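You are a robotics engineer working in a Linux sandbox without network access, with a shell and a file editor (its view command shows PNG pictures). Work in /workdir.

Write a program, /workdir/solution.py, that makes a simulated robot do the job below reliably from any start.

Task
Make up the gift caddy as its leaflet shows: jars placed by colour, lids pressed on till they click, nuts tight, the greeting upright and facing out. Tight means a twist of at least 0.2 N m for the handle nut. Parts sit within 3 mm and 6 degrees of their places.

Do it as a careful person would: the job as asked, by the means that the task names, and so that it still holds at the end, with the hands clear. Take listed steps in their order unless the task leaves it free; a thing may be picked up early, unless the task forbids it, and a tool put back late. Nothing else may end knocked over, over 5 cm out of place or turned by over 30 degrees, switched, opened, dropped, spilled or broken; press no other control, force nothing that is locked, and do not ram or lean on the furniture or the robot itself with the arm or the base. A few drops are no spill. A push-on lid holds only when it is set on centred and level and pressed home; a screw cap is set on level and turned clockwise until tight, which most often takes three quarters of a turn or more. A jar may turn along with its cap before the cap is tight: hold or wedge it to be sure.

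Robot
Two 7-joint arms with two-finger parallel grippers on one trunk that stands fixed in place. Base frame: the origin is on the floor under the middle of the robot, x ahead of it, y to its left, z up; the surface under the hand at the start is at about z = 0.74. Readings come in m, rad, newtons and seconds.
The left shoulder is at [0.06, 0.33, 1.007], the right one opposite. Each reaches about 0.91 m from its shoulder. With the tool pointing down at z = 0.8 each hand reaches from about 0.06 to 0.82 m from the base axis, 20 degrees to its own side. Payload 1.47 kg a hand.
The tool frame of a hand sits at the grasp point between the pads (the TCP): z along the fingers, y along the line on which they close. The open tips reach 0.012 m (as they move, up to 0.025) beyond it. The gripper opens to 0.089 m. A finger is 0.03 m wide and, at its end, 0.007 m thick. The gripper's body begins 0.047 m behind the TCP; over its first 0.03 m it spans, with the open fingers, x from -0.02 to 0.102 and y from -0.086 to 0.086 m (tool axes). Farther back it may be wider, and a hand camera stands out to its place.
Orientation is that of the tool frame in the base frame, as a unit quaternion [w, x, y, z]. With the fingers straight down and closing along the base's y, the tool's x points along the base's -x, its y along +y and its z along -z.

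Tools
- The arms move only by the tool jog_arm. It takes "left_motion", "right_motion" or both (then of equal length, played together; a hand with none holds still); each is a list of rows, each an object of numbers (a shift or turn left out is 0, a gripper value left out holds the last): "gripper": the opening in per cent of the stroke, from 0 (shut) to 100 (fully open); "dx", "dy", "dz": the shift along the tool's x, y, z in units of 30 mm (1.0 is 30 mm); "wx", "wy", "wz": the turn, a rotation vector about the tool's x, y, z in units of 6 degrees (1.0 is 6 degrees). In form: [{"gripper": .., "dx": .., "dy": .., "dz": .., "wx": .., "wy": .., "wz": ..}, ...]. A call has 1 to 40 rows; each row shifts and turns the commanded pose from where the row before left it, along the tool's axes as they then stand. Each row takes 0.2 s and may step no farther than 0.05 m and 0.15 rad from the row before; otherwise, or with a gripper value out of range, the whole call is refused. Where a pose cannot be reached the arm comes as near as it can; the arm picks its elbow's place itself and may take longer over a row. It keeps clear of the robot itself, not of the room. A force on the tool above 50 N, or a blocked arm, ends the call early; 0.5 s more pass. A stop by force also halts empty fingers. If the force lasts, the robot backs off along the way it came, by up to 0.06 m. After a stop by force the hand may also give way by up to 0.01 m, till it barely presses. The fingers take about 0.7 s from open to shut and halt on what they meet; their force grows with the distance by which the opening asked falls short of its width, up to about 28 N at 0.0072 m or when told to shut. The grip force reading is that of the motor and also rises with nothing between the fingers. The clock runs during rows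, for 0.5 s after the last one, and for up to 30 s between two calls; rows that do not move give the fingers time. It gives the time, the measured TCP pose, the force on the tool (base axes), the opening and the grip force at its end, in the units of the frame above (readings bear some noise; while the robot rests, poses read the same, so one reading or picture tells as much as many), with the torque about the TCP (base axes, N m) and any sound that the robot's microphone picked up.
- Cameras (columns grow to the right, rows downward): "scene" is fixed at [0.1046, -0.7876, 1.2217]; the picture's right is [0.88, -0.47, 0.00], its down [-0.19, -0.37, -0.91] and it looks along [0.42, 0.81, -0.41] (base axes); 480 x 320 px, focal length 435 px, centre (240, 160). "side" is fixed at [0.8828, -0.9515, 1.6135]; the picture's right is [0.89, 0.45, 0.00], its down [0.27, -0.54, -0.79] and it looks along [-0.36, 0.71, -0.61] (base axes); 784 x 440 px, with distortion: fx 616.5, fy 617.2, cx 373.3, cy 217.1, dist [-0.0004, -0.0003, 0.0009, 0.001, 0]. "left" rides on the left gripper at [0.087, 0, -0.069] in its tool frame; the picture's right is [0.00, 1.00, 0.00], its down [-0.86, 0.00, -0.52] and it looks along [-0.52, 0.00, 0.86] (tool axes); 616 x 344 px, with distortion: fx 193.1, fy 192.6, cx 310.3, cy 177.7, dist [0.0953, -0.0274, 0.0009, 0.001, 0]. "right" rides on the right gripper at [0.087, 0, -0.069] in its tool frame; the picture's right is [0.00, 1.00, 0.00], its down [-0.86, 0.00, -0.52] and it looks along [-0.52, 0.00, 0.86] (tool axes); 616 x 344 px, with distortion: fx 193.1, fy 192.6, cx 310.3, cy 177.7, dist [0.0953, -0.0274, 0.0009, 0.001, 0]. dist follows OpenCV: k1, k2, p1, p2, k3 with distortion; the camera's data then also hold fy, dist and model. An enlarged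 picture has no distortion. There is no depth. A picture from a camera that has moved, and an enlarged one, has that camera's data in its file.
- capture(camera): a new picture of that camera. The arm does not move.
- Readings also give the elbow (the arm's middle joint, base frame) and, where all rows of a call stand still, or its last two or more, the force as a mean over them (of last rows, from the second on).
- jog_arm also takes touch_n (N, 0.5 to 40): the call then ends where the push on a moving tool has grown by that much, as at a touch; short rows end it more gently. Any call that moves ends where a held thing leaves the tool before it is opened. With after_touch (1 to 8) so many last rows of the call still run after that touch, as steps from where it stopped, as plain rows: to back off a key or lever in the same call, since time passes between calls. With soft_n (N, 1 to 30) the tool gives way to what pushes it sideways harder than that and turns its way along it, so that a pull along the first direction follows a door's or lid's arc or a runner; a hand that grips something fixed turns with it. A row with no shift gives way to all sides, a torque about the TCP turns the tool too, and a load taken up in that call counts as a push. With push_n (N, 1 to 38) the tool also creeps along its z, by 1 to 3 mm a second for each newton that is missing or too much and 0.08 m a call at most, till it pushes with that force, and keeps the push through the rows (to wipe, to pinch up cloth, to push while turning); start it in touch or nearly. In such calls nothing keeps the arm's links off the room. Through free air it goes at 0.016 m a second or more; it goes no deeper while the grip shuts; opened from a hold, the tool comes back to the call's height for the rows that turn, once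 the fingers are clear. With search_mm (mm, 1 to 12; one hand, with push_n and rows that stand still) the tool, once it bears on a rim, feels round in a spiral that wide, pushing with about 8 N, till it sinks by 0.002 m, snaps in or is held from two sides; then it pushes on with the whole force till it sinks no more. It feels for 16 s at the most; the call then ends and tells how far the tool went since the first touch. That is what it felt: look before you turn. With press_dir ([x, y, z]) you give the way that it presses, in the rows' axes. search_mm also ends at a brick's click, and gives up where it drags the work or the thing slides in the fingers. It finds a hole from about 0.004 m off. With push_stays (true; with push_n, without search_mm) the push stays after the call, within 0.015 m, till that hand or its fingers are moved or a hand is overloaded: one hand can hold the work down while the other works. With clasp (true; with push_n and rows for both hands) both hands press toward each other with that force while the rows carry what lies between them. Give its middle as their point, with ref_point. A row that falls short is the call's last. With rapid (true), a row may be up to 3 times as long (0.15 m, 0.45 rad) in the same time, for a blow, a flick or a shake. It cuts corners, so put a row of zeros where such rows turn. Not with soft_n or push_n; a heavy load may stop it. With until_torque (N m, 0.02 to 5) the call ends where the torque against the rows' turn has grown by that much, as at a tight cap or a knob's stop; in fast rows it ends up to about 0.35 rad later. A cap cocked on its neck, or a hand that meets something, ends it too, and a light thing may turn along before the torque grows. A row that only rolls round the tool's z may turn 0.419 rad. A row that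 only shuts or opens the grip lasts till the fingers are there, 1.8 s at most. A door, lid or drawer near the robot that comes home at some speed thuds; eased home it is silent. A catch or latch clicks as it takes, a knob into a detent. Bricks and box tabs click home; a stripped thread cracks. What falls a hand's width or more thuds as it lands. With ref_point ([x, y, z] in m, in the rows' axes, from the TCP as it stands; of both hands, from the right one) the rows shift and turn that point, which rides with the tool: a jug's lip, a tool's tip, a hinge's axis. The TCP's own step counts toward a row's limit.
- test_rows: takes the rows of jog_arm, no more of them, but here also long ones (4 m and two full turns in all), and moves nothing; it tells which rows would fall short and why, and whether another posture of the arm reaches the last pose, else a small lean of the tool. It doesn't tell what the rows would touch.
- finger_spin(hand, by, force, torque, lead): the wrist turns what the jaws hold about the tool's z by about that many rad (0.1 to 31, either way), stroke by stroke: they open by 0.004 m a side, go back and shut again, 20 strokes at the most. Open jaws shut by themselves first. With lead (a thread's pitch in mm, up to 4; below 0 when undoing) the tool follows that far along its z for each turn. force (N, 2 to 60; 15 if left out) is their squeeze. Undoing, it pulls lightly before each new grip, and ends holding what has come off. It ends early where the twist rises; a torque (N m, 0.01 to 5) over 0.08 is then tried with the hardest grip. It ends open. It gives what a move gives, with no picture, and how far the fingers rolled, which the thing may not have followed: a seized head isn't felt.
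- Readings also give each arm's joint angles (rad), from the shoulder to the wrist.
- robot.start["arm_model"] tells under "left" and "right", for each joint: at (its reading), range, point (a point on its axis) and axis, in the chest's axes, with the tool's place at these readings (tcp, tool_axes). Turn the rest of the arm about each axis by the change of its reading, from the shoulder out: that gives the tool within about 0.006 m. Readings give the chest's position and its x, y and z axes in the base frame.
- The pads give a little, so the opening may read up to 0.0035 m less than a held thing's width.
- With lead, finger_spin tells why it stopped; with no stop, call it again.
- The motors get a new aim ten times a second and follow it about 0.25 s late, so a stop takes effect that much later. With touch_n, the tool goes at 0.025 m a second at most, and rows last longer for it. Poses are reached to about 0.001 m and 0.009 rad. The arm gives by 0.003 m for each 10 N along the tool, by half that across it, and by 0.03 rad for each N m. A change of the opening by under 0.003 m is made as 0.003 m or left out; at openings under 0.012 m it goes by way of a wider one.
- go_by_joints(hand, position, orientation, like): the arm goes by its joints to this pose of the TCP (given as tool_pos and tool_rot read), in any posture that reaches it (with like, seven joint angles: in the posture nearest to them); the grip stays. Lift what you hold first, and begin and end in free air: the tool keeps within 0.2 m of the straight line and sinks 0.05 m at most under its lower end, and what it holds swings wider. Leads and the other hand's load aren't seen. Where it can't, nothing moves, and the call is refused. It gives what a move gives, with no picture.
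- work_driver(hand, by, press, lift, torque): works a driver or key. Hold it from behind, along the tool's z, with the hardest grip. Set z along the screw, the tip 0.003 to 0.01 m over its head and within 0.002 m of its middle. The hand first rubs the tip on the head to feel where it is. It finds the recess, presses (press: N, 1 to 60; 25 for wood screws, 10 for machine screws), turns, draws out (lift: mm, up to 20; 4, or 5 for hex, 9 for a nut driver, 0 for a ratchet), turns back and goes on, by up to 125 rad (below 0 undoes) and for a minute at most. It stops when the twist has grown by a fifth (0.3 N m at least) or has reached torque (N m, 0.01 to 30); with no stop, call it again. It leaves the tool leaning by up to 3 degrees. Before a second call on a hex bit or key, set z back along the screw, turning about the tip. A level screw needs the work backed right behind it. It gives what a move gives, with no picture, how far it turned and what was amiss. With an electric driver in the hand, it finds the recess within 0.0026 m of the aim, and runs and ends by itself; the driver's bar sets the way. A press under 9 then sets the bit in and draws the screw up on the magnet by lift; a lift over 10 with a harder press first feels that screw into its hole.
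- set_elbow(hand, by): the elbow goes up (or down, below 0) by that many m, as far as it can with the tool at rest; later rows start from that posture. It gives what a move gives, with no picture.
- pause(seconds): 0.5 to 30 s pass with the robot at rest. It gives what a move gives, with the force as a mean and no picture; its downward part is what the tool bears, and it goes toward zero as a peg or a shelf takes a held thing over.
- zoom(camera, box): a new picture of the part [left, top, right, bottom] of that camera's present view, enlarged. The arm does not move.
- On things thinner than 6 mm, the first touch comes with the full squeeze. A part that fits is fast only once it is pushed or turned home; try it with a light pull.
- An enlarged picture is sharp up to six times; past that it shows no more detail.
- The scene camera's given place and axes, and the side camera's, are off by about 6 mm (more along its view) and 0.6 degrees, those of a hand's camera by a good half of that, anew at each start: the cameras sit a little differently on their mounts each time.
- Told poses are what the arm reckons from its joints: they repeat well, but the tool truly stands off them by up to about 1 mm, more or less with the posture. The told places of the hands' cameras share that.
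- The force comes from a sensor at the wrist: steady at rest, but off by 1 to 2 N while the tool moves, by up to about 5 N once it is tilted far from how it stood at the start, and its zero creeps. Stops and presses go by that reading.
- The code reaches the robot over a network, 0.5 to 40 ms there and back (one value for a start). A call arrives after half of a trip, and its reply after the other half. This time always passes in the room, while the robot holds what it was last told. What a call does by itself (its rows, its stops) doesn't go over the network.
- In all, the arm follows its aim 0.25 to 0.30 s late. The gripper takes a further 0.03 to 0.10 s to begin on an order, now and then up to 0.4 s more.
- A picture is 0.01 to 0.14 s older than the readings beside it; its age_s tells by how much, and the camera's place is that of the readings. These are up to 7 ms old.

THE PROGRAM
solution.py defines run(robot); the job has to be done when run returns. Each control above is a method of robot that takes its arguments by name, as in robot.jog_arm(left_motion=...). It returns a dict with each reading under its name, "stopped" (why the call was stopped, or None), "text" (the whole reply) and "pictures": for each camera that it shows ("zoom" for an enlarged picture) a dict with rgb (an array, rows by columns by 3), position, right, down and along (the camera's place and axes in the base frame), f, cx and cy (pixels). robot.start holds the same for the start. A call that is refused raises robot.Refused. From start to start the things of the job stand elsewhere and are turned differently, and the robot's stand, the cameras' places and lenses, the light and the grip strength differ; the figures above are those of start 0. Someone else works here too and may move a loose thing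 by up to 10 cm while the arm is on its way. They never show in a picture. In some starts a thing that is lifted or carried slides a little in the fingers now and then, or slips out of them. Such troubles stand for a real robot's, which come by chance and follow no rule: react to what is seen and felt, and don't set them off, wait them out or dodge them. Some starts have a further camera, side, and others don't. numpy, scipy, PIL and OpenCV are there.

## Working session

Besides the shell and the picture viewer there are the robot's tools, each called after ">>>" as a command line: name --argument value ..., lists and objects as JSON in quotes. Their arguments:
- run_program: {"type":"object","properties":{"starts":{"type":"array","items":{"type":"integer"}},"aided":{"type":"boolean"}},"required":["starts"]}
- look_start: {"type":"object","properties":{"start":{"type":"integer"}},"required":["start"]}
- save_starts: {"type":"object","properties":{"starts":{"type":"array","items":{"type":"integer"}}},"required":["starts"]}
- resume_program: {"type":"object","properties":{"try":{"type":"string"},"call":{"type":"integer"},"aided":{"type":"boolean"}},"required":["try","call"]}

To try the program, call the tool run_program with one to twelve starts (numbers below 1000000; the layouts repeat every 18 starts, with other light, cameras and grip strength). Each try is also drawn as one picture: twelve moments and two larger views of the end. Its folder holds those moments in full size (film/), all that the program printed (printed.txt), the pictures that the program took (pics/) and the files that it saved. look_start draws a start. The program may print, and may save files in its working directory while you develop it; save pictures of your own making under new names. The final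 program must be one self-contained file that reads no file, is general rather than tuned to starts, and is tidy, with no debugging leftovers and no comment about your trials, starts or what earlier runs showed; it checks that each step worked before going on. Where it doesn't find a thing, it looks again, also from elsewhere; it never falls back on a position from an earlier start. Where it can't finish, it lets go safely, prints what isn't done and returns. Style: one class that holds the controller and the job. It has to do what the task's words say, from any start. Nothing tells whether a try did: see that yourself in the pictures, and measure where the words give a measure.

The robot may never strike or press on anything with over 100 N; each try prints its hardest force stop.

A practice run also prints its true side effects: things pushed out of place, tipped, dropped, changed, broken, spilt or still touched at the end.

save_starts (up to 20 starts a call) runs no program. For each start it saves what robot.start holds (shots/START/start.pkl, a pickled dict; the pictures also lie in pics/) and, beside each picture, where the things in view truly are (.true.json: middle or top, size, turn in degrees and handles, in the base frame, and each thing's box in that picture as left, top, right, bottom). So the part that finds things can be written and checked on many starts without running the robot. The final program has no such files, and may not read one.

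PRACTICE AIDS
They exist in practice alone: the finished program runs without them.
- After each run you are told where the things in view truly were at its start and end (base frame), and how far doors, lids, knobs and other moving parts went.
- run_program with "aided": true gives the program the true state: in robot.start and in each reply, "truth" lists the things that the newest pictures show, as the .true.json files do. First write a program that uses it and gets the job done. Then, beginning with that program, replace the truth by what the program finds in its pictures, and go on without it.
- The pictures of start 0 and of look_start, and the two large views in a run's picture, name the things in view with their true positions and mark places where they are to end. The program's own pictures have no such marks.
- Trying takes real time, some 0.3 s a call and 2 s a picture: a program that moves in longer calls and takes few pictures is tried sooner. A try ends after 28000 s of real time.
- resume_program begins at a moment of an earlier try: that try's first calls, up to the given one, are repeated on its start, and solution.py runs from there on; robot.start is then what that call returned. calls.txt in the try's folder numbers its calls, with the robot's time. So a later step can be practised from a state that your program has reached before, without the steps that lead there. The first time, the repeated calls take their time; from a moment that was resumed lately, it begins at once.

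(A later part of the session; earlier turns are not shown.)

```bash
cd /workdir; cat src/p6_look.py
```

```text
    # ------------------------------------------------------------ looking

    def picture(self, hand, points=None, border=0.012):
        """A picture from the hand's camera, enlarged round the points (base frame) if some are given."""
        lens = self.robot.start["pictures"][hand]
        size = np.array(lens["rgb"].shape[1::-1], float)
        middle, half = size / 2, size / 2
        if points is not None:
            local = carry(inverse(self.tool(hand) @ self.mount[hand]), points)
            flat = np.clip(local[:, :2] / np.maximum(local[:, 2:], 0.02), -1.5, 1.5)
            square = (flat ** 2).sum(1, keepdims=True)
            bent = flat * (1 + lens["dist"][0] * square + lens["dist"][1] * square ** 2)
            pixels = bent * lens["f"] + (lens["cx"], lens["cy"])
            low, high = np.clip([pixels.min(0), pixels.max(0)], 0, size)
            wanted = (high - low) / 2 + border * lens["f"] / max(np.median(local[:, 2]), 0.05)
            half = size / 2 * np.clip((wanted / half).max(), 1 / 6, 1)
            middle = np.clip((low + high) / 2, half, size - half)
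        region = [int(round(v)) for v in (*(middle - half), *(middle + half))]
        shot = self.robot.zoom(camera=hand, box=region)["pictures"]["zoom"]
        if hand not in self.gains:
            self.gains[hand] = white_balance(shot["rgb"])
        axes = Rotation.from_matrix(np.array([shot["right"], shot["down"], shot["along"]]).T).as_matrix()
        tool = pose(self.tool(hand)[:3, 3], axes @ MOUNT[:3, :3].T)
        return make_view(shot, hand, tool, self.mount[hand], self.opening(hand), self.gains[hand])

    def picture_of(self, hand, thing, border=0.012):
        return self.picture(hand, carry(thing.frame, thing.model.hull), border)

    def viewpoints(self, hand, target, distance, pitch):
        """Poses from which the hand's camera faces the target, by their wrist's roll.

        The camera looks straight down at a pitch of 30 degrees, and the tool does at 0.
        """
        inward, found = self.inward(hand, target), []
        for yaw in range(0, 360, 20):
            facing = spin(2, yaw) @ spin(1, pitch) @ DOWN
            sight = (facing @ MOUNT)[:3, :3] @ unit(np.array([0, -0.1, 1]))
            for slant, farther in ((0, 1), (0.2, 1), (0.4, 1), (0.6, 1.1), (0.9, 1.2), (1.3, 1.35)):
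                eye = target - farther * distance * unit(sight - slant * inward)
                frame = pose(eye - facing[:3, :3] @ MOUNT[:3, 3], facing)
                frame = lifted(frame, max(SAFE_Z + 0.035 - frame[2, 3], 0))
                right, down, along = carry(inverse(frame @ MOUNT), target)
                if abs(right) > along or not -0.6 < down / along < 0.25 or stretch(self.chains[hand], frame) > 0.63 \
                        or SIDE[hand] * (frame - self.board.frame)[1, 3] < -0.17:
                    continue
                angles = self.posture(hand, frame)
                if angles is not None and abs(angles[6]) < 2.3 and gap(hand_at(STROKE), frame, self.obstacles()) >= 0.03:
                    found.append((angles[6], frame))
                    break
        return [frame for _, frame in sorted(found, key=lambda entry: entry[0])]

    def free_hand(self, point):
        """The hand that is to look at the point: the nearer one, unless it holds something."""
        return min(HANDS, key=lambda hand: (bool(self.held[hand]), np.linalg.norm(self.chains[hand].points[0] - point)))

    def look_from(self, hand, frames, target, radius):
        """Pictures of what lies within the radius of the target, from those of these poses that the hand gets to."""
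        views = []
        self.make_way(hand)
        if self.opening(hand) < STROKE - 0.01:
            self.set_grip(hand, STROKE)
        for frame in frames:
            if self.route(hand, frame):
                self.travel(hand, frame)
                views.append(self.picture(hand, target + rim(cylinder(radius / MM, (-15, 15)), 0)))
        return views

    def look_round(self, hand, target, radius, distance, shares, pitch=0):
        """Pictures of what lies within the radius of the target, from viewpoints at these shares of the wrist's roll."""
        frames = self.viewpoints(hand, target, distance, pitch)
        chosen = sorted({round(share * (len(frames) - 1)) for share in shares if frames}, reverse=bool(self.joints(hand)[6] > 0))
        return self.look_from(hand, [frames[i] for i in chosen], target, radius)

    def look_at_face(self, thing, side):
        """A picture, if one can be had, of the side of a plate that its x points to (1) or away from (-1)."""
        target = self.middle(thing)
        offers = [(side * unit((frame @ MOUNT)[:3, 3] - target) @ thing.frame[:3, 0], hand, frame)
                  for hand in HANDS if not self.held[hand] for frame in self.viewpoints(hand, target, 0.3, -20)]
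        return [view for facing, hand, frame in sorted(offers, key=lambda offer: offer[0])[-1:] if facing > 0.4
                for view in self.look_from(hand, [frame], target, thing.model.half.max())]

    def overview(self, hand, y, x=0.47):
        """A wide picture from high above the table."""
        facing = spin(2, 180) @ spin(1, 31) @ DOWN
        self.make_way(hand)
        self.travel(hand, pose(np.array([x, y, 1.17]) - facing[:3, :3] @ MOUNT[:3, 3], facing))
        return self.picture(hand)

    def calibrate(self, hand, views):
        """Learn how the hand's camera truly sits, from views of the caddy. Returns all the views, corrected."""
        middle = carry(self.caddy.frame, (0, 0, 0.045))
        views = views + self.look_round(hand, middle, 0.12, 0.29, (0.0, 0.5, 1.0), pitch=0)
        views = views + self.look_round(hand, middle, 0.12, 0.29, (0.25, 0.75), pitch=30)
        for _ in range(2):
            self.mount[hand], frame, found = fit_mount(views, self.caddy.frame, self.obstacles(self.caddy))
            for view in views:
                view.camera = view.tool @ self.mount[hand]
            front, back = (coloured_share(MODELS["holder"].painted, np.array([frame @ spin(2, yaw)]), views, MM)[0]
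                           for yaw in (0, 180))
            self.place_caddy(frame if front >= back else frame @ spin(2, 180))
            if front >= back:
                break
        print("CAL", hand, found, front, back)  # DEV
        if found < 0.55 or len(views) < 3:
            raise RuntimeError("the caddy did not show clearly")
        return views

    def survey(self, attempt):
        """Find the board, the caddy, the leaflet and the parts, and calibrate both cameras. Each attempt looks from elsewhere."""
        wide = {hand: [self.overview(hand, y + 0.04 * attempt, 0.47 + 0.02 * attempt)] for hand, y in (("right", -0.1), ("left", 0.3))}
        views = wide["right"] + wide["left"]
        offers = candidates("board", views, np.array([0.55, 0.05]), 0.3, None)
        if not offers or offers[0][1] < 0.6:
            raise RuntimeError("the board was not found")
        self.board.frame = self.room = offers[0][0]
        self.leaflet.frame = find_leaflet(views, self.board.frame)
        offers = candidates("caddy", views, self.board.frame[:3, 3], 0.35, self.board.frame)
        if not offers or offers[0][1] < 0.3:
            raise RuntimeError("the caddy was not found")
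        self.caddy.frame, _ = fit_pose(self.caddy.model, offers[0][0], views, [], (10, 10, 0.01), (0.01, 0.01, 4), (8, 6, 4, 4, 3, 2, 1))
        views = [view for hand in HANDS for view in self.calibrate(hand, wide[hand])]
        self.board.frame, _ = fit_pose(self.board.model, self.board.frame, views, self.obstacles(),
                                       (10, 10, 0.01), (0.01, 0.01, 2), (10, 8, 6, 4, 2, 1))
        self.room, self.leaflet.frame = self.board.frame, find_leaflet(views, self.board.frame)
        self.racks = [Record(name=f"rack {x}", model=model(rack_shape(spacing)), frame=self.board.frame @ at(x, y, 0))
                      for spacing, x, y in RACKS]
        self.take_stock(wide["right"] + wide["left"])

    def take_stock(self, views=()):
        """Look all over the table for the missing parts, where they stand or lie flat; from more sides while some are left."""
        views = list(views)
        for pitch, shares in ((30, (0.5,)), (10, (0.2, 0.8))):
            for hand, y in (("right", -0.27), ("right", -0.03), ("left", 0.2), ("left", 0.42)):
                if self.missing() and not self.held[hand]:
                    views += self.look_round(hand, carry(self.board.frame, (0.02, y, 0.015)), 0.2, 0.36, shares, pitch)
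            wanted = Counter(thing.kind for thing in self.missing())
            found = find_plates(views, wanted, self.racks, self.obstacles())
            others = self.obstacles() + [(MODELS[kind], frame) for kind, frame in found]
            for kind, frame in found + find_parts(views, wanted, carry(self.board.frame, (0, 0.08, 0)), 0.52, others, self.board.frame):
                thing = next(thing for thing in self.missing() if thing.kind == kind)
                thing.frame = frame
                thing.studied = thing.last_seen is None and kind != "plaque" and lean(frame) < 5 \
                    and abs(beyond(self.board.frame, frame[:3, 3]).max()) > 0.025

    def review(self, spot):
        """Look round the spot from many sides: check what is believed to lie there, and search for what is missing."""
        spot = np.r_[spot[:2], BOARD_TOP + 0.025]
        hand = self.free_hand(spot)
        views = self.look_round(hand, spot, 0.15, 0.27, np.linspace(0, 1, 5)) + self.look_round(hand, spot, 0.15, 0.3, (0.5,), 28)
        if np.linalg.norm(self.middle(self.caddy) - spot) < 0.2 and not self.track(self.caddy, views):
            self.find_caddy()
        doubted = [thing for thing in self.loose() if np.linalg.norm(self.middle(thing) - spot) < 0.14 and not self.confirm(thing, views)]
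        sought = self.missing() + doubted
        for thing in doubted:
            self.lose(thing)
        for thing in sought:
            others = self.obstacles() + self.supports()
            seats = [seat for seat in self.seats(thing) if np.linalg.norm((seat[:3, 3] - spot)[:2]) < 0.14]
            frames = guesses(thing.kind, views, spot, 0.16, others, self.board.frame) + [thing.last_seen] * (thing in doubted)
            thing.frame = locate(thing.kind, frames + seats, views, others, seats)
            print("FOUND", thing.name, thing.frame is not None and ((self.middle(thing) * 1000).round(), round(lean(thing.frame))))  # DEV

    def search(self):
        """Find what is missing: where it was last seen, then all over the table."""
        for thing in self.missing():
            if thing.frame is None and thing.last_seen is not None:
                self.review(carry(thing.last_seen, thing.model.middle))
        if self.missing():
            self.sweeps += 1
            self.take_stock()
        for y, x in product((0.0, 0.2, -0.2, 0.4, -0.36, 0.58), (-0.1, 0.1)):
            if self.missing():
                self.review(carry(self.board.frame, (x, y, 0)))
        if self.missing():
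            raise RuntimeError(f"the {self.missing()[0].kind} is missing")

    def check_board(self):
        """See whether the board has been moved. If so, all that stands on it has gone along and is measured anew."""
        board, hand = self.board, self.free_hand(self.focus)
        views = [self.overview(hand, self.room[1, 3] + SIDE[hand] * y) for y in (0.2, -0.05)]
        _, unmoved = fit_pose(board.model, board.frame, views, [], (3, 3, 0.01), (0.01, 0.01, 0.5), (3, 2, 1, 0.5))
        frame, found = find_moved(board.model, board.frame, [], views)
        print("BOARD", round(unmoved, 2), round(found, 2), show(frame, board.frame))  # DEV
        if found > max(unmoved + 0.1, 0.55):
            for thing in self.loose():
                thing.studied = False
            carried = [thing for thing in self.loose() if beyond(board.frame, self.middle(thing)).max() < 0]
            for thing in (self.caddy, *self.racks, *carried):
                thing.frame = frame @ inverse(board.frame) @ thing.frame
            board.frame = frame
            self.place_caddy(self.caddy.frame)
            self.find_caddy()

    def find_caddy(self):
        """Find the caddy after it has been moved."""
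        middle = self.middle(self.caddy)
        views = self.look_round(self.free_hand(middle), middle, 0.22, 0.33, (0.1, 0.5, 0.9))
        contents = [(thing.model, thing.home) for thing in self.things if thing.home is not None]
        frame, found = find_moved(self.caddy.model, self.caddy.frame, contents, views)
        if not found > 0.66:
            raise RuntimeError("the caddy was not found")
        self.place_caddy(frame)

    def study(self, thing):
        """Measure a thing closely from several sides."""
        middle = self.middle(thing)
        views = self.look_round(self.free_hand(middle), middle, thing.model.half.max(), 0.24, (0.05, 0.35, 0.65, 0.95))
        if thing.kind == "plaque":
            views += self.look_at_face(thing, -1) or self.look_at_face(thing, 1)
        frame = locate(thing.kind, [thing.frame], views, self.obstacles(thing) + self.supports(), self.seats(thing))
        print("STUDY", thing.name, frame is not None and show(frame, thing.frame))  # DEV
        if frame is None:
            self.lose(thing)
            raise RuntimeError(f"the {thing.kind} is not where it was")
        thing.frame, thing.studied = frame, True

    def track(self, anchor, views, others=()):
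        """Measure the caddy or a rack once more. Returns whether it is where it was believed to be."""
        level = pose(np.r_[anchor.frame[:2, 3], BOARD_TOP]) @ spin(2, heading(anchor.frame))
        frame, found = fit_pose(anchor.model, level, views, self.obstacles(anchor) + list(others), (3, 3, 0.5), (0.05, 0.05, 1),
                                (4, 3, 2, 1, 0.5, 0.3))
        print("TRACK", round(found, 2), show(frame, anchor.frame), end=" ")  # DEV
        there = found > (0.55 if np.linalg.norm((frame - anchor.frame)[:2, 3]) < 1.5 * MM else 0.68)
        if there:
            anchor.frame = frame
            self.place_caddy(self.caddy.frame)
        return there

    def track_caddy(self, views, others=()):
        if not self.track(self.caddy, views, others):
            raise RuntimeError("the caddy is not where it was")

    def confirm(self, thing, views, others=(), height=0.01, tilt=0.01):
        """Measure a resting thing once more. Returns whether it is where it was believed to be."""
        frame, found = fit_pose(thing.model, thing.frame, views, self.obstacles(thing) + list(others), (4, 4, height),
                                (tilt, tilt, 0.01 if thing.kind in ROUND and abs(thing.frame[2, 2]) > 0.99 else 3),
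                                (4, 3, 2, 1, 0.5, 0.3))
        print("CONFIRM", thing.name, round(found, 2), show(frame, thing.frame))  # DEV
        if found > 0.5:
            thing.frame = frame
            if thing.home is not None:
                thing.home = inverse(self.caddy.frame) @ frame
        return found > 0.5

    def watch(self, hand, points, anchor):
        """The other hand's picture of the points, set right by a second one of the anchor."""
        view = self.picture(OTHER[hand], points, 0.02)
        if anchor is not self.board:
            whole = self.picture_of(OTHER[hand], anchor, 0.02)
            found = align(whole, anchor.model, anchor.frame, self.obstacles(anchor) + self.bodies(hand, self.tool(hand)))
            print("ALIGN", round(found, 2), show(whole.camera, view.camera)[-14:], end=" ")  # DEV
            if found < 0.48 and anchor is self.caddy:
                raise RuntimeError("the caddy is not where it was")
            view.camera = whole.camera
        return view

    def measure_load(self, hand, views):
        """Measure how the thing lies in the hand, from the hand's own view and others. Returns whether it has slid."""
        thing, tool = self.held[hand], views[0].tool
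        others = self.obstacles() + [(hand_at(self.opening(each)), self.tool(each)) for each in HANDS]
        in_hand, found = fit_load(thing.model, tool, thing.in_hand, views, others)
        print("HELD", round(found, 2), show(in_hand, thing.in_hand), end=" ")  # DEV
        if found > 0.45:
            thing.in_hand = inverse(tool) @ right_way("plaque", tool @ in_hand, views, others) if thing.kind == "plaque" else in_hand
        slid = max(misplacement(thing.kind, thing.in_hand, inverse(thing.grasp.frame))) > (2.5 + 1.5 * thing.slides) * MM
        if slid:
            thing.slides += 1
            thing.grasp = Record(frame=inverse(thing.in_hand), width=thing.grasp.width, cost=0.0)
        else:
            thing.in_hand = blend(thing.in_hand, inverse(thing.grasp.frame), 0.5)
        return slid

    def sight(self, hand, thing, place):
        """Measure the held thing and what it goes into. Returns whether the plan for it still stands."""
        anchor = place.anchor if place.anchor in (self.board, *self.racks) else self.caddy
        tool, goal = self.tool(hand), self.goal(place)
        load = [(thing.model, tool @ thing.in_hand)]
        both = np.vstack([carry(frame, thing.model.hull) for frame in (load[0][1], goal)])
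        views = [self.picture(hand, both[carry(inverse(tool), both)[:, 0] > min(carry(thing.in_hand, thing.model.hull)[:, 0].max(), 0) - 0.03])]
        if anchor is self.caddy:
            self.track_caddy([*views, self.picture_of(hand, anchor, 0.03)], load)
        elif anchor is not self.board:
            self.track(anchor, [*views, self.picture_of(hand, anchor, 0.03)], load)
        watched = self.watch(hand, both, anchor)
        slid = self.measure_load(hand, [views[0], watched])
        return not slid and stride(goal, self.goal(place), 0.008) < 1
```

```bash
cd /workdir; cat src/p7_plan.py
```

```text
    # ------------------------------------------------------------ planning

    @staticmethod
    def goal(place):
        return place.anchor.frame @ place.home

    def seats(self, thing):
        """The poses at which the thing may sit over a jar's neck or a stud."""
        return [self.goal(place) for place in self.open_places() if place.kind == thing.kind in ("lid", "bar", "nut")]

    @remembered
    def stance(self, hand, thing, grasp, frame, slack):
        """The best way for the hand to have this grasp on the thing while it rests at this pose, or None."""
        chain, obstacles = self.chains[hand], self.obstacles(thing)
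        fingers = hand_at(max(grasp.width + slack, 0.0125))
        offers = []
        for turned in symmetries(thing.kind):
            tool = frame @ turned @ grasp.frame
            if tool[2, 2] > -0.5:
                continue
            wrist, reach = carry(tool, (0, 0, -0.247)), stretch(chain, tool)
            roll = np.arccos(np.clip(unit((wrist - chain.points[0])[:2]) @ unit(tool[:2, 0]), -1, 1))
            beyond_middle = max(-SIDE[hand] * (point[1] - self.board.frame[1, 3]) for point in (wrist, tool[:3, 3]))
            if reach < FULL_STRETCH and beyond_middle < 0.2:
                cost = (roll / 2) ** 4 + 3 * abs(tool[2, 1]) + max(reach - 0.62, 0) * 40 + max(beyond_middle - 0.1, 0) * 10
                offers.append((cost, turned, tool))
        best = None
        for cost, turned, tool in sorted(offers, key=lambda offer: offer[0]):
            if best and cost >= best.cost:
                break
            if gap(fingers, tool, self.supports(), 0.002) < 0.0007:
                continue
            room = gap(fingers, tool, obstacles, 0.009)
            cost += (0.009 - room) * 300
            if room >= self.margin and not (best and cost >= best.cost) \
                    and self.can_leave(hand, tool, fingers, (thing.model, inverse(grasp.frame)), obstacles):
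                best = Record(hand=hand, grasp=grasp, turned=turned, slack=slack, cost=cost)
        return best

    def can_leave(self, hand, tool, fingers, load, obstacles):
        """Whether the arm reaches this pose and can rise from it, both empty and with its load."""
        empty = self.way_out(hand, tool, fingers)
        loaded = self.ladder(hand, tool, SAFE_Z - lowest([(fingers, pose()), load], tool))
        if empty is None or loaded is None or not all(self.can_roll(hand, frame) for frame in (tool, empty[-1], loaded[-1])):
            return False
        drawn_in = [frame for frame in loaded if np.linalg.norm((frame - tool)[:2, 3]) > MM]
        return all(gap(fingers, frame, [*obstacles, (load[0], tool @ load[1])], 0.002) >= self.margin for frame in empty[1:]) \
            and all(gap(fingers, frame, obstacles, 0.002) >= self.margin for frame in loaded[1:]) \
            and all(gap(load[0], frame @ load[1], obstacles, 0.004) >= 0.004 for frame in drawn_in)

    def can_roll(self, hand, frame):
        """Whether the arm reaches the pose with some roll of the wrist to spare."""
        angles = self.posture(hand, frame)
        return angles is not None and abs(angles[6]) < 2.55

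    @remembered
    def free_spots(self, thing):
        """Level spots with room round them, in the board's frame, best first."""
        spots = np.array([(x, y, 0) for x in np.arange(-0.12, 0.13, 0.03) for y in np.arange(-0.33, 0.58, 0.03)])
        points = carry(self.board.frame, spots)
        room = np.min([distance_to(other.shape, carry(inverse(frame), points + 0.01 * UP))
                       for other, frame in self.obstacles(thing)], 0)
        level = np.abs(beyond(self.board.frame, points).max(1)) > thing.model.half[0] + 0.015
        reach = np.linalg.norm(points[:, None] - [chain.points[0] for chain in self.chains.values()], axis=2)
        merit = np.minimum(room, thing.model.half[:2].max() + 0.07) - 0.1 * np.abs(reach.min(1) - 0.55) - 0.03 * reach.max(1)
        chosen = []
        for i in np.argsort(-merit):
            if level[i] and room[i] > thing.model.half[0] + 0.02 and all(np.linalg.norm(spots[i] - spot) > 0.08 for spot in chosen):
                chosen.append(spots[i] + UP * (support(self.board.frame, points[i]) - BOARD_TOP))
        return chosen[:8]

    def open_rests(self, thing, attitudes):
        """Places on the free spots for the thing in these attitudes: each as it is put down, and as it then lies."""
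        model, others, places = thing.model, self.obstacles(thing), []
        for (attitude, settled), spot in product(attitudes, self.free_spots(thing)):
            home, lies = (pose(spot - carry(turned, model.middle) * (1, 1, 0) - UP * lowest([(model, pose())], turned)) @ turned
                          for turned in (attitude, settled))
            outside = beyond(self.board.frame, carry(self.board.frame @ home, model.corners)).max(1)
            if gap(model, self.board.frame @ home, others) > 0.015 and outside.min() * outside.max() > 0:
                places.append(Record(anchor=self.board, home=home, lies=lies, entry=0.01))
        return places

    @remembered
    def rests(self, thing):
        """Places where the thing can be put down and taken anew, best first. A nut may be let tip onto its face."""
        if thing.kind in PLATES:
            homes = [spin(2, yaw) for yaw in ((0, 180) if thing.kind == "plaque" else (0,))]
            return [Record(anchor=rack, home=home, lies=home, entry=0.008) for rack in self.racks for home in homes
                    if rack.model.half[1] < thing.model.half[1] and gap(thing.model, rack.frame, self.obstacles(thing)) > 0]
        attitudes = [(spin(2, yaw), spin(2, yaw)) for yaw in ((0, 90) if thing.kind == "bar" else (0,))]
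        for yaw in range(0, 360, 90):
            if thing.kind in (*JARS, "nut"):
                attitudes.append((spin(2, yaw) @ spin(1, 90),) * 2)
            if thing.kind == "nut":
                attitudes.append((spin(2, yaw) @ spin(1, 45), pose()))
        return self.open_rests(thing, attitudes)

    @remembered
    def meeting(self, giver, thing, grasp, second):
        """Where in the air the thing can pass from this grasp to the second one, by the other hand. None if it cannot."""
        hands = giver, OTHER[giver]
        fingers = hand_at(max(grasp.width + NARROW, 0.0125)), hand_at(second.width + WIDE)
        offers = []
        for turned in symmetries(thing.kind)[::3 if thing.kind in ROUND else 1]:
            tools = grasp.frame, turned @ second.frame
            if all(gap(fingers[i], tools[i] @ pose((0, 0, -back)), [(fingers[1 - i], tools[1 - i])], 0.008) >= 0.008
                   for i, back in ((1, 0), (1, 0.03), (0, 0.03))):
                apart = SIDE[giver] * unit(carry(tools[0], (0, 0, -0.2)) - carry(tools[1], (0, 0, -0.2)))
                abreast = spin(0, -90) @ inverse(aimed(apart)) @ pose(-thing.model.middle)
                for pitch, yaw in product(range(0, 360, 20), (0, -25, 25)):
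                    frame = spin(2, yaw) @ spin(1, pitch) @ abreast
                    pointing = np.array([(frame @ tool)[:3, 2] for tool in tools])
                    if pointing[:, 2].max() < 0.15:
                        cameras = np.array([(frame @ tool)[:3, 0] for tool in tools])
                        cost = pointing[:, 2].sum() + abs(yaw) / 100 - 0.3 * (cameras @ (0.7, 0, 0.7)).sum()
                        offers.append((cost, turned, frame, tools))
        wanting = skyline(self.obstacles(thing))
        spots = carry(self.board.frame, [(x, y, 0) for x in (-0.1, -0.03, 0.04) for y in np.arange(-0.25, 0.26, 0.05)])
        for cost, turned, frame, tools in sorted(offers, key=lambda offer: offer[0])[:24]:
            stops = [(hand, body, frame @ tool @ pose((0, 0, -back)))
                     for hand, body, tool in zip(hands, fingers, tools) for back in (0, APPROACH)]
            points = np.vstack([carry(frame, thing.model.hull), *(carry(tool, body.hull) for _, body, tool in stops)])
            raised = spots + UP * (wanting(points + spots[:, None])[:, None] + 0.012)
            for spot in raised[np.argsort(raised[:, 2] + 0.2 * np.abs(raised[:, 1]) + 0.2 * np.abs(raised[:, 0] - 0.47))[:9:2]]:
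                ends = [(hand, pose(spot) @ tool) for hand, _, tool in stops]
                ends += [(hand, lifted(tool, max(SAFE_Z - lowest([(fingers[1], pose())], tool), 0))) for hand, tool in ends[1::2]]
                if all(stretch(self.chains[hand], tool) < 0.63 and self.can_roll(hand, tool) for hand, tool in ends):
                    return Record(place=None, frame=pose(spot) @ frame, second=second, turned=turned, cost=3 + cost)
        return None

    @remembered
    def best_put(self, hand, thing, grasp, place, depth):
        """What to do with the held thing, so that it reaches its place after so many changes of grasp. None if it cannot."""
        if depth == 0:
            in_hand = inverse(grasp.frame)
            tilt, aside = 90 - abs(lean(in_hand) - 90), np.hypot(*carry(in_hand, thing.model.middle)[:2])
            fit = {"nut": tilt < 3.5 and aside < 2.2 * MM, "lid": tilt < 13}.get(thing.kind, True)
            drop = 3 * MM if thing.kind == "plaque" else 0
            stance = fit and self.stance(hand, thing, grasp, lifted(self.goal(place), drop), NARROW)
            return Record(**vars(stance), place=place) if stance else None
        for rest in self.rests(thing):
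            stance = self.stance(hand, thing, grasp, self.goal(rest), NARROW)
            if stance and stance.cost < 4 and self.best_pick(thing, rest.anchor.frame @ rest.lies, place, depth - 1):
                return Record(**vars(stance), place=rest)
        for second, put in self.best_grasps(OTHER[hand], thing, place, depth - 1):
            meeting = self.meeting(hand, thing, grasp, second)
            if meeting:
                return Record(**{**vars(meeting), "cost": meeting.cost + second.cost + put.cost})
        return None

    @remembered
    def best_grasps(self, hand, thing, place, depth):
        """The grasps from which the hand can bring the thing to its place, each with its put, best first."""
        found = []
        for grasp in grasps(thing.kind):
            put = len(found) < (8 if depth else 24) and self.best_put(hand, thing, grasp, place, depth)
            if put:
                found.append((grasp, put))
        return sorted(found, key=lambda entry: entry[0].cost + entry[1].cost)

    @remembered
    def best_pick(self, thing, frame, place, depth):
        """How to take the thing from this pose, so that it reaches its place after so many changes of grasp, or None."""
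        best, least, count = None, np.inf, 0
        for grasp, hand in product(grasps(thing.kind), HANDS):
            cost = grasp.cost + 0.7 * self.failures[thing.name, hand, id(grasp)]
            if cost >= least or (depth and count >= 4):
                continue
            pick = self.stance(hand, thing, grasp, frame, WIDE) or self.stance(hand, thing, grasp, frame, NARROW)
            cost += pick.cost + (pick.slack == NARROW) if pick else np.inf
            put = cost < least and self.best_put(hand, thing, grasp, place, depth)
            if put:
                count += 1
                if cost + put.cost < least:
                    best, least = Record(**vars(pick), put=put, total=cost + put.cost), cost + put.cost
        return best

    def choose(self, places):
        """The next thing to take and how to take it, or None if none can be brought to its place."""
        self.plans = {}
        pairs = [(thing, place) for place in places for thing in self.loose() if thing.kind == place.kind]
        pairs.sort(key=lambda pair: (not self.seated(*pair, 0.006), np.linalg.norm((pair[0].frame - self.caddy.frame)[:3, 3])))
        for depth, (thing, place) in product(range(3), pairs):
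            pick = self.best_pick(thing, thing.frame, place, depth)
            if pick:
                return thing, pick
        for thing, _ in pairs:
            pick = self.any_pick(thing)
            if pick and self.failures[thing.name] < 2:
                self.failures[thing.name] += 1
                return thing, Record(**vars(pick), put=None, total=0)
        return None

    def any_pick(self, thing):
        """The best way to take hold of the thing, whatever comes after, or None."""
        picks = (self.stance(hand, thing, grasp, thing.frame, NARROW) for grasp in grasps(thing.kind) for hand in HANDS)
        return min(islice(filter(None, picks), 6), key=lambda pick: pick.cost + pick.grasp.cost, default=None)

    def nearer_pose(self):
        """Where the caddy has to stand for its farther stud to be within reach. None if there is no need, or no room."""
        def far_stud(frame):
            return max(min(stretch(chain, frame @ at(0, y, STUD_TOP + 40) @ DOWN) for chain in self.chains.values())
                       for y in (-STUD_Y, STUD_Y))

        now = self.caddy.frame
        if far_stud(now) < FULL_STRETCH - 0.004:
            return None
        inward = self.inward(self.free_hand(now[:3, 3]), now[:3, 3])
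        others = self.obstacles(self.caddy, *(thing for thing in self.things if thing.home is not None))
        moves = product(np.arange(0, 0.15, 0.004), range(-24, 25, 4))
        for shift, yaw in sorted(moves, key=lambda move: max(move[0] / 0.05, abs(move[1]) / 40)):
            goal = pose(shift * inward) @ now @ spin(2, yaw)
            if far_stud(goal) < FULL_STRETCH - 0.01 and beyond(self.board.frame, carry(goal, self.caddy.model.corners)).max() < 0.01:
                clear = all(gap(self.caddy.model, blend(now, goal, share), others) > 0.012 for share in (0.3, 0.6, 1))
                return goal if clear else None
        return None

    def replan(self, hand, thing, places):
        """What to do next with the held thing. If nothing leads on, it is put down wherever that can be done."""
        self.plans = {}
        for depth, place in product(range(3), places):
            put = place.kind == thing.kind and self.best_put(hand, thing, thing.grasp, place, depth)
            if put:
                return put
        return self.put_aside(hand, thing)

    def put_aside(self, hand, thing):
        """A put for the held thing on any rest, be it just as it hangs in the hand."""
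        self.plans = {}
        hanging = [(spin(2, yaw) @ DOWN @ thing.in_hand,) * 2 for yaw in (180, 90, 270)]
        for rest in self.rests(thing) + self.open_rests(thing, hanging):
            stance = self.stance(hand, thing, thing.grasp, self.goal(rest), NARROW)
            if stance:
                return Record(**vars(stance), place=rest)
        raise RuntimeError(f"there is nowhere to put the {thing.kind}")

    def seated(self, thing, place, tolerance):
        """Whether the thing sits in its place, but for the pressing of a lid or the turning of a nut.

        Only a jar has play there; the others' seats keep them from being far aside.
        """
        aside, height = misplacement(thing.kind, thing.frame, self.goal(place))
        return aside < tolerance + (0 if thing.kind in JARS else 6 * MM if thing.kind == "nut" else 2 * MM) \
            and height < tolerance + {"lid": 2 * MM, "nut": MM if thing.fastened else place.entry}.get(thing.kind, 0.5 * MM)
```

```bash
cd /workdir; cat src/p8_steps.py src/p9_run.py; cat dev/tail.py
```

```text
    # ------------------------------------------------------------ the steps

    def rise(self, hand):
        """Leave the work gently, and go up above everything."""
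        frame, bodies = self.aim[hand], self.bodies(hand)
        if lowest(bodies, frame) < SAFE_Z - 0.005:
            rungs = self.ladder(hand, frame, SAFE_Z - lowest(bodies, frame)) if self.held[hand] \
                else self.way_out(hand, frame, bodies[0][0])
            rungs = rungs or [frame, lifted(frame, 0.05)]
            self.move(hand, *self.through(hand, rungs[1:3], 0.007), *rungs[3:])

    def let_go(self, hand, width):
        self.held[hand] = None
        self.set_grip(hand, max(width + NARROW, 0.0125, self.opening(hand)))

    def grip(self, hand, thing, grasp):
        """Shut the fingers, and check that they have the thing between them."""
        self.set_grip(hand, 0)
        print("GRIP", hand, thing.name, round(self.opening(hand) * 1000, 1), show(self.tool(hand), self.aim[hand]))  # DEV
        if not max(grasp.width - 0.005, MM) < self.opening(hand) < grasp.width + 0.003:
            self.set_grip(hand, grasp.width + NARROW)
            raise RuntimeError(f"the fingers missed the {thing.kind}")
        self.held[hand], thing.grasp, thing.in_hand = thing, grasp, inverse(grasp.frame)
        thing.slides = thing.troubles = 0

    def come_down(self, hand, thing, rungs):
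        """Come down to a resting thing in two stages, with a look before each. rungs() gives the way up from it."""
        self.travel(hand, rungs()[-1], rungs()[:1])
        for level in (carry(thing.frame, thing.model.hull)[:, 2].max() + 0.03, 0):
            if not self.confirm(thing, [self.picture_of(hand, thing, 0.015)]):
                raise RuntimeError(f"the {thing.kind} is not where it was")
            way = [rung for rung in rungs()[::-1]
                   if lowest(self.bodies(hand), rung) >= level and rung[2, 3] < self.aim[hand][2, 3] + MM]
            if way:
                self.creep(hand, *way)

    def fetch(self, thing, pick):
        """Take hold of the thing as planned."""
        hand, grasp = pick.hand, pick.grasp

        def rungs():
            way = self.way_out(hand, thing.frame @ pick.turned @ grasp.frame, hand_at(self.opening(hand)))
            if way is None:
                raise RuntimeError(f"the {thing.kind} is out of reach")
            return way

        self.set_grip(hand, grasp.width + pick.slack)
        self.come_down(hand, thing, rungs)
        self.grip(hand, thing, grasp)
        thing.frame = thing.frame @ pick.turned

    def stand_by(self, hand, put):
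        """Have the other hand watch the place where a thing is to be put."""
        if put is None or put.place is None:
            self.make_way(hand)
        else:
            tool = self.goal(put.place) @ put.turned @ put.grasp.frame
            self.park(OTHER[hand], tool[:3, 3], tool[:3, 1])

    def hand_over(self, giver, thing, meeting):
        """Pass the thing to the other hand in the air."""
        taker, grasp, second = OTHER[giver], thing.grasp, meeting.second

        def target():
            return self.tool(giver) @ thing.in_hand @ meeting.turned @ second.frame

        self.set_grip(taker, second.width + WIDE)
        self.travel(giver, meeting.frame @ grasp.frame)
        self.travel(taker, target() @ pose((0, 0, -APPROACH)), [target()])
        points = carry(self.tool(giver) @ thing.in_hand, thing.model.hull)
        self.measure_load(giver, [self.picture(hand, points, 0.025) for hand in (giver, taker)])
        if gap(hand_at(self.opening(taker)), target(), [(hand_at(self.opening(giver)), self.tool(giver))]) < 0.004:
            self.park(taker)
            return
        try:
            self.creep(taker, target() @ pose((0, 0, -APPROACH)), target(), step=0.005)
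            self.held[giver] = None
            self.grip(taker, thing, second)
        except RuntimeError:
            self.held[giver] = thing if thing.frame is not None else None
            self.move(taker, self.aim[taker] @ pose((0, 0, -APPROACH)), step=0.01)
            self.park(taker)
            raise
        self.let_go(giver, grasp.width)
        self.move(giver, self.aim[giver] @ pose((0, 0, -APPROACH)), step=0.01, settle=0)
        self.park(giver)

    def lower(self, hand, goal, entry):
        """Slide the load down to the goal, slowly where it enters and where it lands. Returns whether it went in."""
        marks = [(entry - 0.003, 0.0015), (0.005, 0.004)] if entry > 0.012 else []
        rows = [self.aim[hand]]
        for height, step in marks + [(-0.005, 0.0015)]:
            rows += straight(rows[-1], lifted(goal, height), step)
        stopped = self.jog(hand, rows[1:], touch_n=4)
        print("LOWER", (stopped or "")[:18], show(self.tool(hand), goal), self.state[hand + "_wrist_force"])  # DEV
        return self.tool(hand)[2, 3] - goal[2, 3] < min(0.009, entry - 0.0012)

    def insert(self, hand, thing, put):
        """Carry the held thing to its place or a rest, and set it in. Returns False if that has to be planned anew."""
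        place, hover = put.place, put.place.entry + 0.012

        def target():
            return self.goal(place) @ put.turned @ inverse(thing.in_hand)

        def rungs(goal, height):
            way = self.ladder(hand, lifted(goal, hover), height)
            if way is None:
                raise RuntimeError(f"the place for the {thing.kind} is out of reach")
            return way

        self.stand_by(hand, put)
        points = np.vstack([carry(frame, body.hull) for body, frame in self.bodies(hand, lifted(target(), hover))])
        self.travel(hand, rungs(target(), skyline(self.obstacles())(points))[-1], [target()])
        while self.sight(hand, thing, place):
            goal = pose(self.goal(place)[:3, :2] @ SEARCH[thing.bumps % len(SEARCH)] * MM) @ target()
            height = (self.aim[hand] - goal)[2, 3] - hover
            if height > 0.035:
                self.creep(hand, *rungs(goal, height)[::-1])
                continue
            shift = self.arrive(hand, lifted(goal, place.entry + 0.005))
            if self.lower(hand, shift @ goal, place.entry):
                return True
            self.move(hand, lifted(self.aim[hand], (goal - self.aim[hand])[2, 3] + hover), step=0.004)
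            thing.bumps += 1
            if thing.bumps % len(SEARCH) == 0:
                raise RuntimeError(f"the {thing.kind} does not go in")
        return False

    def deliver(self, hand, thing, put):
        """Set the held thing into its place or onto a rest, fasten it there, let go and look how it sits."""
        place, final = put.place, put.place in self.open_places()
        thing.frame, self.focus = self.tool(hand) @ thing.in_hand, self.goal(place)[:3, 3]
        in_place = final and self.seated(thing, place, 0.002) and (thing.kind == "nut" or thing.kind == "lid" and thing.tries % 3 < 2)
        if not in_place and not self.insert(hand, thing, put):
            return
        thing.tries += final
        frame = self.goal(place) if final else place.anchor.frame @ place.lies
        offset = carry(self.tool(hand) @ thing.in_hand, thing.model.middle) - carry(frame, thing.model.middle)
        thing.frame, thing.studied = pose(offset * (1, 1, 0)) @ frame, not final and place.lies is place.home
        self.let_go(hand, thing.grasp.width)
        if final and thing.kind in FASTENED:
            (self.press if thing.kind == "lid" else self.tighten)(hand, thing)
        thing.fastened = final
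        self.rise(hand)
        if final and thing.kind != "plaque":
            self.look_back(hand, thing)

    def look_back(self, hand, thing):
        """Measure a thing that the hand has just left in the caddy."""
        views = [self.picture_of(hand, self.caddy), self.picture_of(hand, thing)]
        self.track_caddy(views[:1])
        views.append(self.watch(hand, carry(thing.frame, thing.model.hull), self.caddy))
        thing.studied = self.confirm(thing, views, height=2, tilt=0.01 if thing.kind in ROUND else 1)

    def count_in(self, thing, place):
        """Take a thing that sits well in its place as done. Jars and lids are measured once more when all are in."""
        print("DONE", thing.name, (np.array(misplacement(thing.kind, thing.frame, self.goal(place))) * 1000).round(1), show(thing.frame, self.goal(place)))  # DEV
        thing.home, thing.studied, place.thing = inverse(self.caddy.frame) @ thing.frame, False, thing
        self.margin = 2 * MM
        if thing.kind in JARS:
            self.steps[3][self.steps[2].index(place)].anchor = thing

    def inspect(self, places):
        """Measure from several sides the jars or lids in these places. A lid also tells where its jar stands."""
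        middle = carry(self.caddy.frame, (0, 0, 0.05))
        views = self.look_round(self.free_hand(middle), middle, 0.11, 0.27, (0.05, 0.35, 0.65, 0.95), 10)
        self.track_caddy(views)
        for place in places:
            thing = place.thing
            thing.studied = self.confirm(thing, views)
            if not thing.studied:
                place.thing = thing.home = None
                self.lose(thing)
            elif thing.kind == "lid":
                place.anchor.home = thing.home @ inverse(place.home)
        self.place_caddy(self.caddy.frame)

    def centre(self, lid, cell):
        """Bring a jar with its lid on to the middle of its cell. Returns whether it had to be moved."""
        def shift():
            return pose((self.goal(cell) - lid.frame)[:3, 3] * (1, 1, 0))

        self.plans = {}
        pick = np.linalg.norm(shift()[:3, 3]) > (1.1 + 0.3 * lid.tries) * MM and self.any_pick(lid)
        print("CENTRE", (shift()[:3, 3] * 1000).round(1), bool(pick))  # DEV
        if pick:
            lid.tries, lid.studied, way = lid.tries + 1, False, shift()
            self.make_way(pick.hand)
            self.fetch(lid, pick)
            self.held[pick.hand] = None
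            self.arrive(pick.hand, way @ self.tool(pick.hand))
            lid.frame = shift() @ lid.frame
            lid.home = inverse(self.caddy.frame) @ lid.frame
            self.let_go(pick.hand, lid.grasp.width)
            self.rise(pick.hand)
        return bool(pick)

    def draw_in(self):
        """Slide the caddy nearer by one of its posts, if it stands too far off. Returns whether it did."""
        self.plans, goal = {}, self.nearer_pose()
        pick = goal is not None and self.any_pick(self.caddy)
        if pick:
            print("DRAW", show(goal, self.caddy.frame))  # DEV
            self.make_way(pick.hand)
            self.fetch(self.caddy, pick)
            self.held[pick.hand] = None
            self.move(pick.hand, goal @ pick.grasp.frame, step=0.002)
            self.place_caddy(goal)
            self.let_go(pick.hand, pick.grasp.width)
            self.rise(pick.hand)
            self.find_caddy()
        return bool(pick)

    def press(self, hand, lid):
        """Press on a lid with the shut finger tips, harder step by step, till it clicks.

        Under the load the arm yields away from its shoulder, so each step steers against that.
        """
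        top = pose(carry(lid.frame, (0, 0, 0.014 + tip_reach(0)))) @ spin(2, heading(self.aim[hand]) + 180) @ DOWN
        self.move(hand, lifted(self.aim[hand], 0.016), lifted(top, 0.008), step=0.007, settle=0)
        self.set_grip(hand, 0)
        idle, aim, clicked = np.array(self.state[hand + "_wrist_force"]), top, False
        force = np.zeros(3)
        while not clicked and force[2] < 38 and aim[2, 3] > top[2, 3] - 0.04:
            drift = ((self.tool(hand) - top)[:3, 3] - 0.0002 * force) * (1, 1, 0)
            aim = pose(0.001 * self.inward(hand, top[:3, 3]) - 0.7 * drift - 0.004 * UP) @ aim
            stopped = self.jog(hand, self.through(hand, [aim], 0.003) + [aim])
            force, clicked = self.state[hand + "_wrist_force"] - idle, "snap" in self.state.get("heard", "")
            if stopped:
                break
        print("PRESS", stopped, show(aim, top), show(self.tool(hand), top), force.round(1), self.state.get("heard"))  # DEV
        self.move(hand, top, lifted(top, 0.008), step=0.004, settle=0)
        if not clicked:
            raise RuntimeError("the lid did not click")

    def tighten(self, hand, nut):
        """Screw down the nut that the hand has just let go of, stroke by stroke, till it is tight."""
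        height = (self.tool(hand) @ nut.in_hand - nut.frame)[2, 3]
        x, y, _ = self.inward(hand, nut.frame[:3, 3])
        seat = pose(nut.frame[:3, 3] + UP * (0.005 + tip_reach(nut.grasp.width))) @ spin(2, np.degrees(np.arctan2(y, x))) @ DOWN
        fed = lifted(seat, -0.0012)
        for _ in range(22):
            self.move(hand, pose((seat - self.aim[hand])[:3, 3]) @ self.aim[hand], seat, seat @ spin(2, -80), settle=2)
            idle = self.state[hand + "_moment"][2]
            self.set_grip(hand, 0)
            if self.opening(hand) < nut.grasp.width - 0.004:
                break
            stopped = self.jog(hand, self.through(hand, [seat, fed, fed @ spin(2, 80)]), until_torque=0.12)
            print("SPIN", round(height * 1000, 1), (stopped or "")[11:50], np.round(self.state[hand + "_wrist_force"]).astype(int), end=" ")  # DEV
            twist = self.wrench(hand, idle) if stopped else 0
            self.set_grip(hand, nut.grasp.width + NARROW)
            if abs((self.tool(hand) - self.aim[hand])[2, 3]) > 1.5 * MM:
                self.lose_aim(hand)
            if twist > 0.23:
                if height < 0.003:
                    return
                break
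            height -= 160 / 360 * LEAD
        raise RuntimeError("the nut did not come tight")

    def wrench(self, hand, idle):
        """Turn a nut on in small steps while it resists. Returns the greatest twist that it took.

        The fingers bear down on it more and more, which keeps the light caddy from turning along.
        """
        aim, depth, twist = self.aim[hand], 0.0, 0.0
        push = 0.12 * self.inward(hand, aim[:3, 3]) - UP
        for step in range(14):
            if twist > 0.27 or (twist < 0.07 and step > 6):
                break
            aim, depth = aim @ spin(2, 4), min(depth + 0.0012 * (twist > 0.07), 0.0036)
            self.jog(hand, [pose(depth * push) @ aim] * 3)
            twist = max(twist, self.state[hand + "_moment"][2] - idle)
            print("  W", round(self.state[hand + "_moment"][2] - idle, 2), end=" ")  # DEV
        return twist

    def open_places(self):
        """The places that are still empty in the leaflet's earliest unfinished step."""
        for step in self.steps:
            places = [place for place in step if place.thing is None]
            if places:
                return places
        return []

    def advance(self, places):
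        """Do the next thing toward filling these places: carry on what is held, or check, or take, a thing for them."""
        for hand, thing in self.held.items():
            if thing:
                put = thing.put or (self.replan(hand, thing, places) if thing.troubles < 2 else self.put_aside(hand, thing))
                thing.put = None
                print("LEG", self.state["clock"], hand, "handover" if put.place is None else "place" if put.place in places else "rest")  # DEV
                return self.hand_over(hand, thing, put) if put.place is None else self.deliver(hand, thing, put)
        for thing, place in product(self.loose(), places):
            if thing.kind == place.kind and not thing.studied:
                self.focus = self.middle(thing)
                return self.study(thing)
            if thing.kind == place.kind and (thing.fastened or thing.kind not in FASTENED) \
                    and self.seated(thing, place, (1.6 + 0.3 * thing.tries) * MM):
                return self.count_in(thing, place)
        cells, tops = self.steps[2:4]
        below = {"lid": [cell for cell, top in zip(cells, tops) if top.thing is None], "bar": tops}.get(places[0].kind, [])
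        self.focus = self.middle(self.caddy)
        if not all(place.thing.studied for place in below):
            return self.inspect(below)
        if below is tops and sum(self.centre(top.thing, cell) for cell, top in zip(cells, tops)):
            return None
        if (places[0].kind == "nut" or self.margin < MM) and self.draw_in():
            return None
        chosen = self.choose(places)
        if chosen is None:
            self.margin /= 3
            raise RuntimeError(f"the {places[0].kind} cannot be taken")
        thing, pick = chosen
        print("PLAN", self.state["clock"], thing.name, pick.hand, round(lean(inverse(pick.grasp.frame))), round(pick.total, 1))  # DEV
        self.failures[thing.name, pick.hand, id(pick.grasp)] += 1
        self.focus = self.middle(thing)
        self.stand_by(pick.hand, pick.put)
        self.fetch(thing, pick)
        thing.put, thing.fastened = pick.put, False
        return None

    def set_down(self, hand):
        """Lower the load just where it is till it touches something, and let go."""
        thing, frame = self.held[hand], self.aim[hand]
        self.jog(hand, self.through(hand, [lifted(frame, TABLE_TOP - lowest(self.bodies(hand), frame))], 0.005), touch_n=4)
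        thing.frame = self.tool(hand) @ thing.in_hand
        self.lose(thing)
        self.let_go(hand, thing.grasp.width + 0.005)

    def recover(self):
        """After a setback, bring the hands up and find out how things stand."""
        self.in_doubt = True
        for hand, thing in self.held.items():
            if thing and thing.troubles > 3:
                self.set_down(hand)
            if not self.held[hand] and self.opening(hand) < 0.012:
                self.set_grip(hand, 0.0125)
            self.rise(hand)
        self.check_board()
        if not self.missing():
            self.review(self.focus)
        self.search()
        for thing in self.things:
            thing.studied = thing.studied and thing.home is None
        self.in_doubt = False

    def finish(self):
        """Put down what is still held, clear the hands away, and tell what isn't done."""
        for hand in HANDS:
            with suppress(RuntimeError):
                for _ in range(3):
                    if thing := self.held[hand]:
                        self.deliver(hand, thing, self.put_aside(hand, thing))
            with suppress(RuntimeError):
                if self.held[hand]:
                    self.set_down(hand)
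            with suppress(RuntimeError):
                self.rise(hand)
                self.park(hand)
        undone = Counter(place.kind for step in self.steps for place in step if place.thing is None)
        print("Not in place:", ", ".join(f"{count} x {kind}" for kind, count in undone.items()) if undone else "nothing")

    def work(self):
        """Do the steps in their order, and try again after a setback, for as long as there is hope."""
        surveyed, upset, setbacks = False, False, 0
        for _ in range(300):
            if not self.open_places() or setbacks > (20 if surveyed else 3) or self.sweeps > 4 or self.margin < 0.03 * MM:
                break
            try:
                if not surveyed:
                    self.survey(setbacks)
                    surveyed = True
                elif upset:
                    self.recover()
                self.search()
                upset = False
                checkpoint(self)  # DEV
                self.advance(self.open_places())
            except RuntimeError as trouble:
                print("Setback:", trouble)
                setbacks, upset = setbacks + 1, surveyed
                for thing in filter(None, self.held.values()):
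                    thing.troubles, thing.put = thing.troubles + 1, None
        self.finish()


def run(robot):
    CaddyJob(robot).work()


# ---- dev
import pickle, traceback, time, os
np.set_printoptions(suppress=True, linewidth=200)
def show(a, b):
    return str(np.r_[(a[:3, 3] - b[:3, 3]) * 1e3, np.degrees(turn_vector(a @ inverse(b)))].round(1).tolist()).replace(',', '')
def sounds(st):
    return [st['heard']] if st.get('heard') else []
VIEWS = []; LOG = []; TIMES = Counter(); CALLS = Counter()
_picture = CaddyJob.picture
def picture(self, hand, *a, **k):
    v = _picture(self, hand, *a, **k)
    VIEWS.append(dict(hand=hand, f=v.f, cx=v.centre[0] + .5, cy=v.centre[1] + .5, tool=v.tool, opening=self.opening(hand), mount=self.mount[hand], gains=v.gains, call=sum(CALLS.values()),
        world={t.name: t.frame for t in (self.board, self.caddy, self.leaflet, *self.things)},
        held=self.held[hand] and (self.held[hand].name, self.held[hand].in_hand)))
    print(f"[{len(VIEWS)}]", end=" ")
    return v
CaddyJob.picture = picture
class Timed:
    def __init__(s, r): s.r = r; s.start = r.start; s.Refused = r.Refused
    def __getattr__(s, n):
        def f(**k):
            t = time.time()
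            try:
                out = getattr(s.r, n)(**k)
                LOG.append((sum(CALLS.values()) + 1, n, {a: b for a, b in k.items() if 'motion' not in a}, {a: b for a, b in out.items() if a != 'pictures'}))
                for l in sounds(out): print('SOUND', sum(CALLS.values()) + 1, l[:200])
                return out
            finally: TIMES[n] += time.time() - t; CALLS[n] += 1
        return f
def checkpoint(j):
    n = sum(CALLS.values()); print('CK', n, end=' ')
    pickle.dump({**{k: v for k, v in vars(j).items() if k not in ('robot', 'state', 'plans', 'survey')}, 'start': {**j.robot.start, 'pictures': {h: j.robot.start['pictures'][h] for h in HANDS}}, 'calls': n}, open(f'ck_{n}.pkl', 'wb'))
def run(robot):
    robot = Timed(robot); t0 = time.time(); now = robot.start
    if now['clock'] > 5:
        ck = pickle.load(open('/workdir/dev/ck.pkl', 'rb')); robot.start = ck.pop('start'); CALLS['before'] = ck.pop('calls')
        j = CaddyJob(robot); vars(j).update(ck); j.state = now; j.survey = lambda attempt: None
        for t in j.things: t.model = MODELS[t.kind]
        j.room = j.board.frame if j.room is None else j.room; j.board.model = MODELS['board']
        j.caddy.model = MODELS['caddy']; j.caddy.kind = 'caddy'; j.caddy.home = None
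        for step, told in zip(j.steps, STEPS):
            for pl, (k, h, e) in zip(step, told): pl.home, pl.entry = h, e * MM
    else:
        j = CaddyJob(robot)
    try:
        j.work()
    except Exception:
        print(traceback.format_exc()[-700:])
    pickle.dump(LOG, open('log.pkl', 'wb'))
    pickle.dump(VIEWS, open('views.pkl', 'wb'))
    print('END', j.state['clock'], round(time.time() - t0), {k: (CALLS[k], round(v)) for k, v in TIMES.items()})
    print('.' * 40 + '\n' + ' ' * 2500)
```

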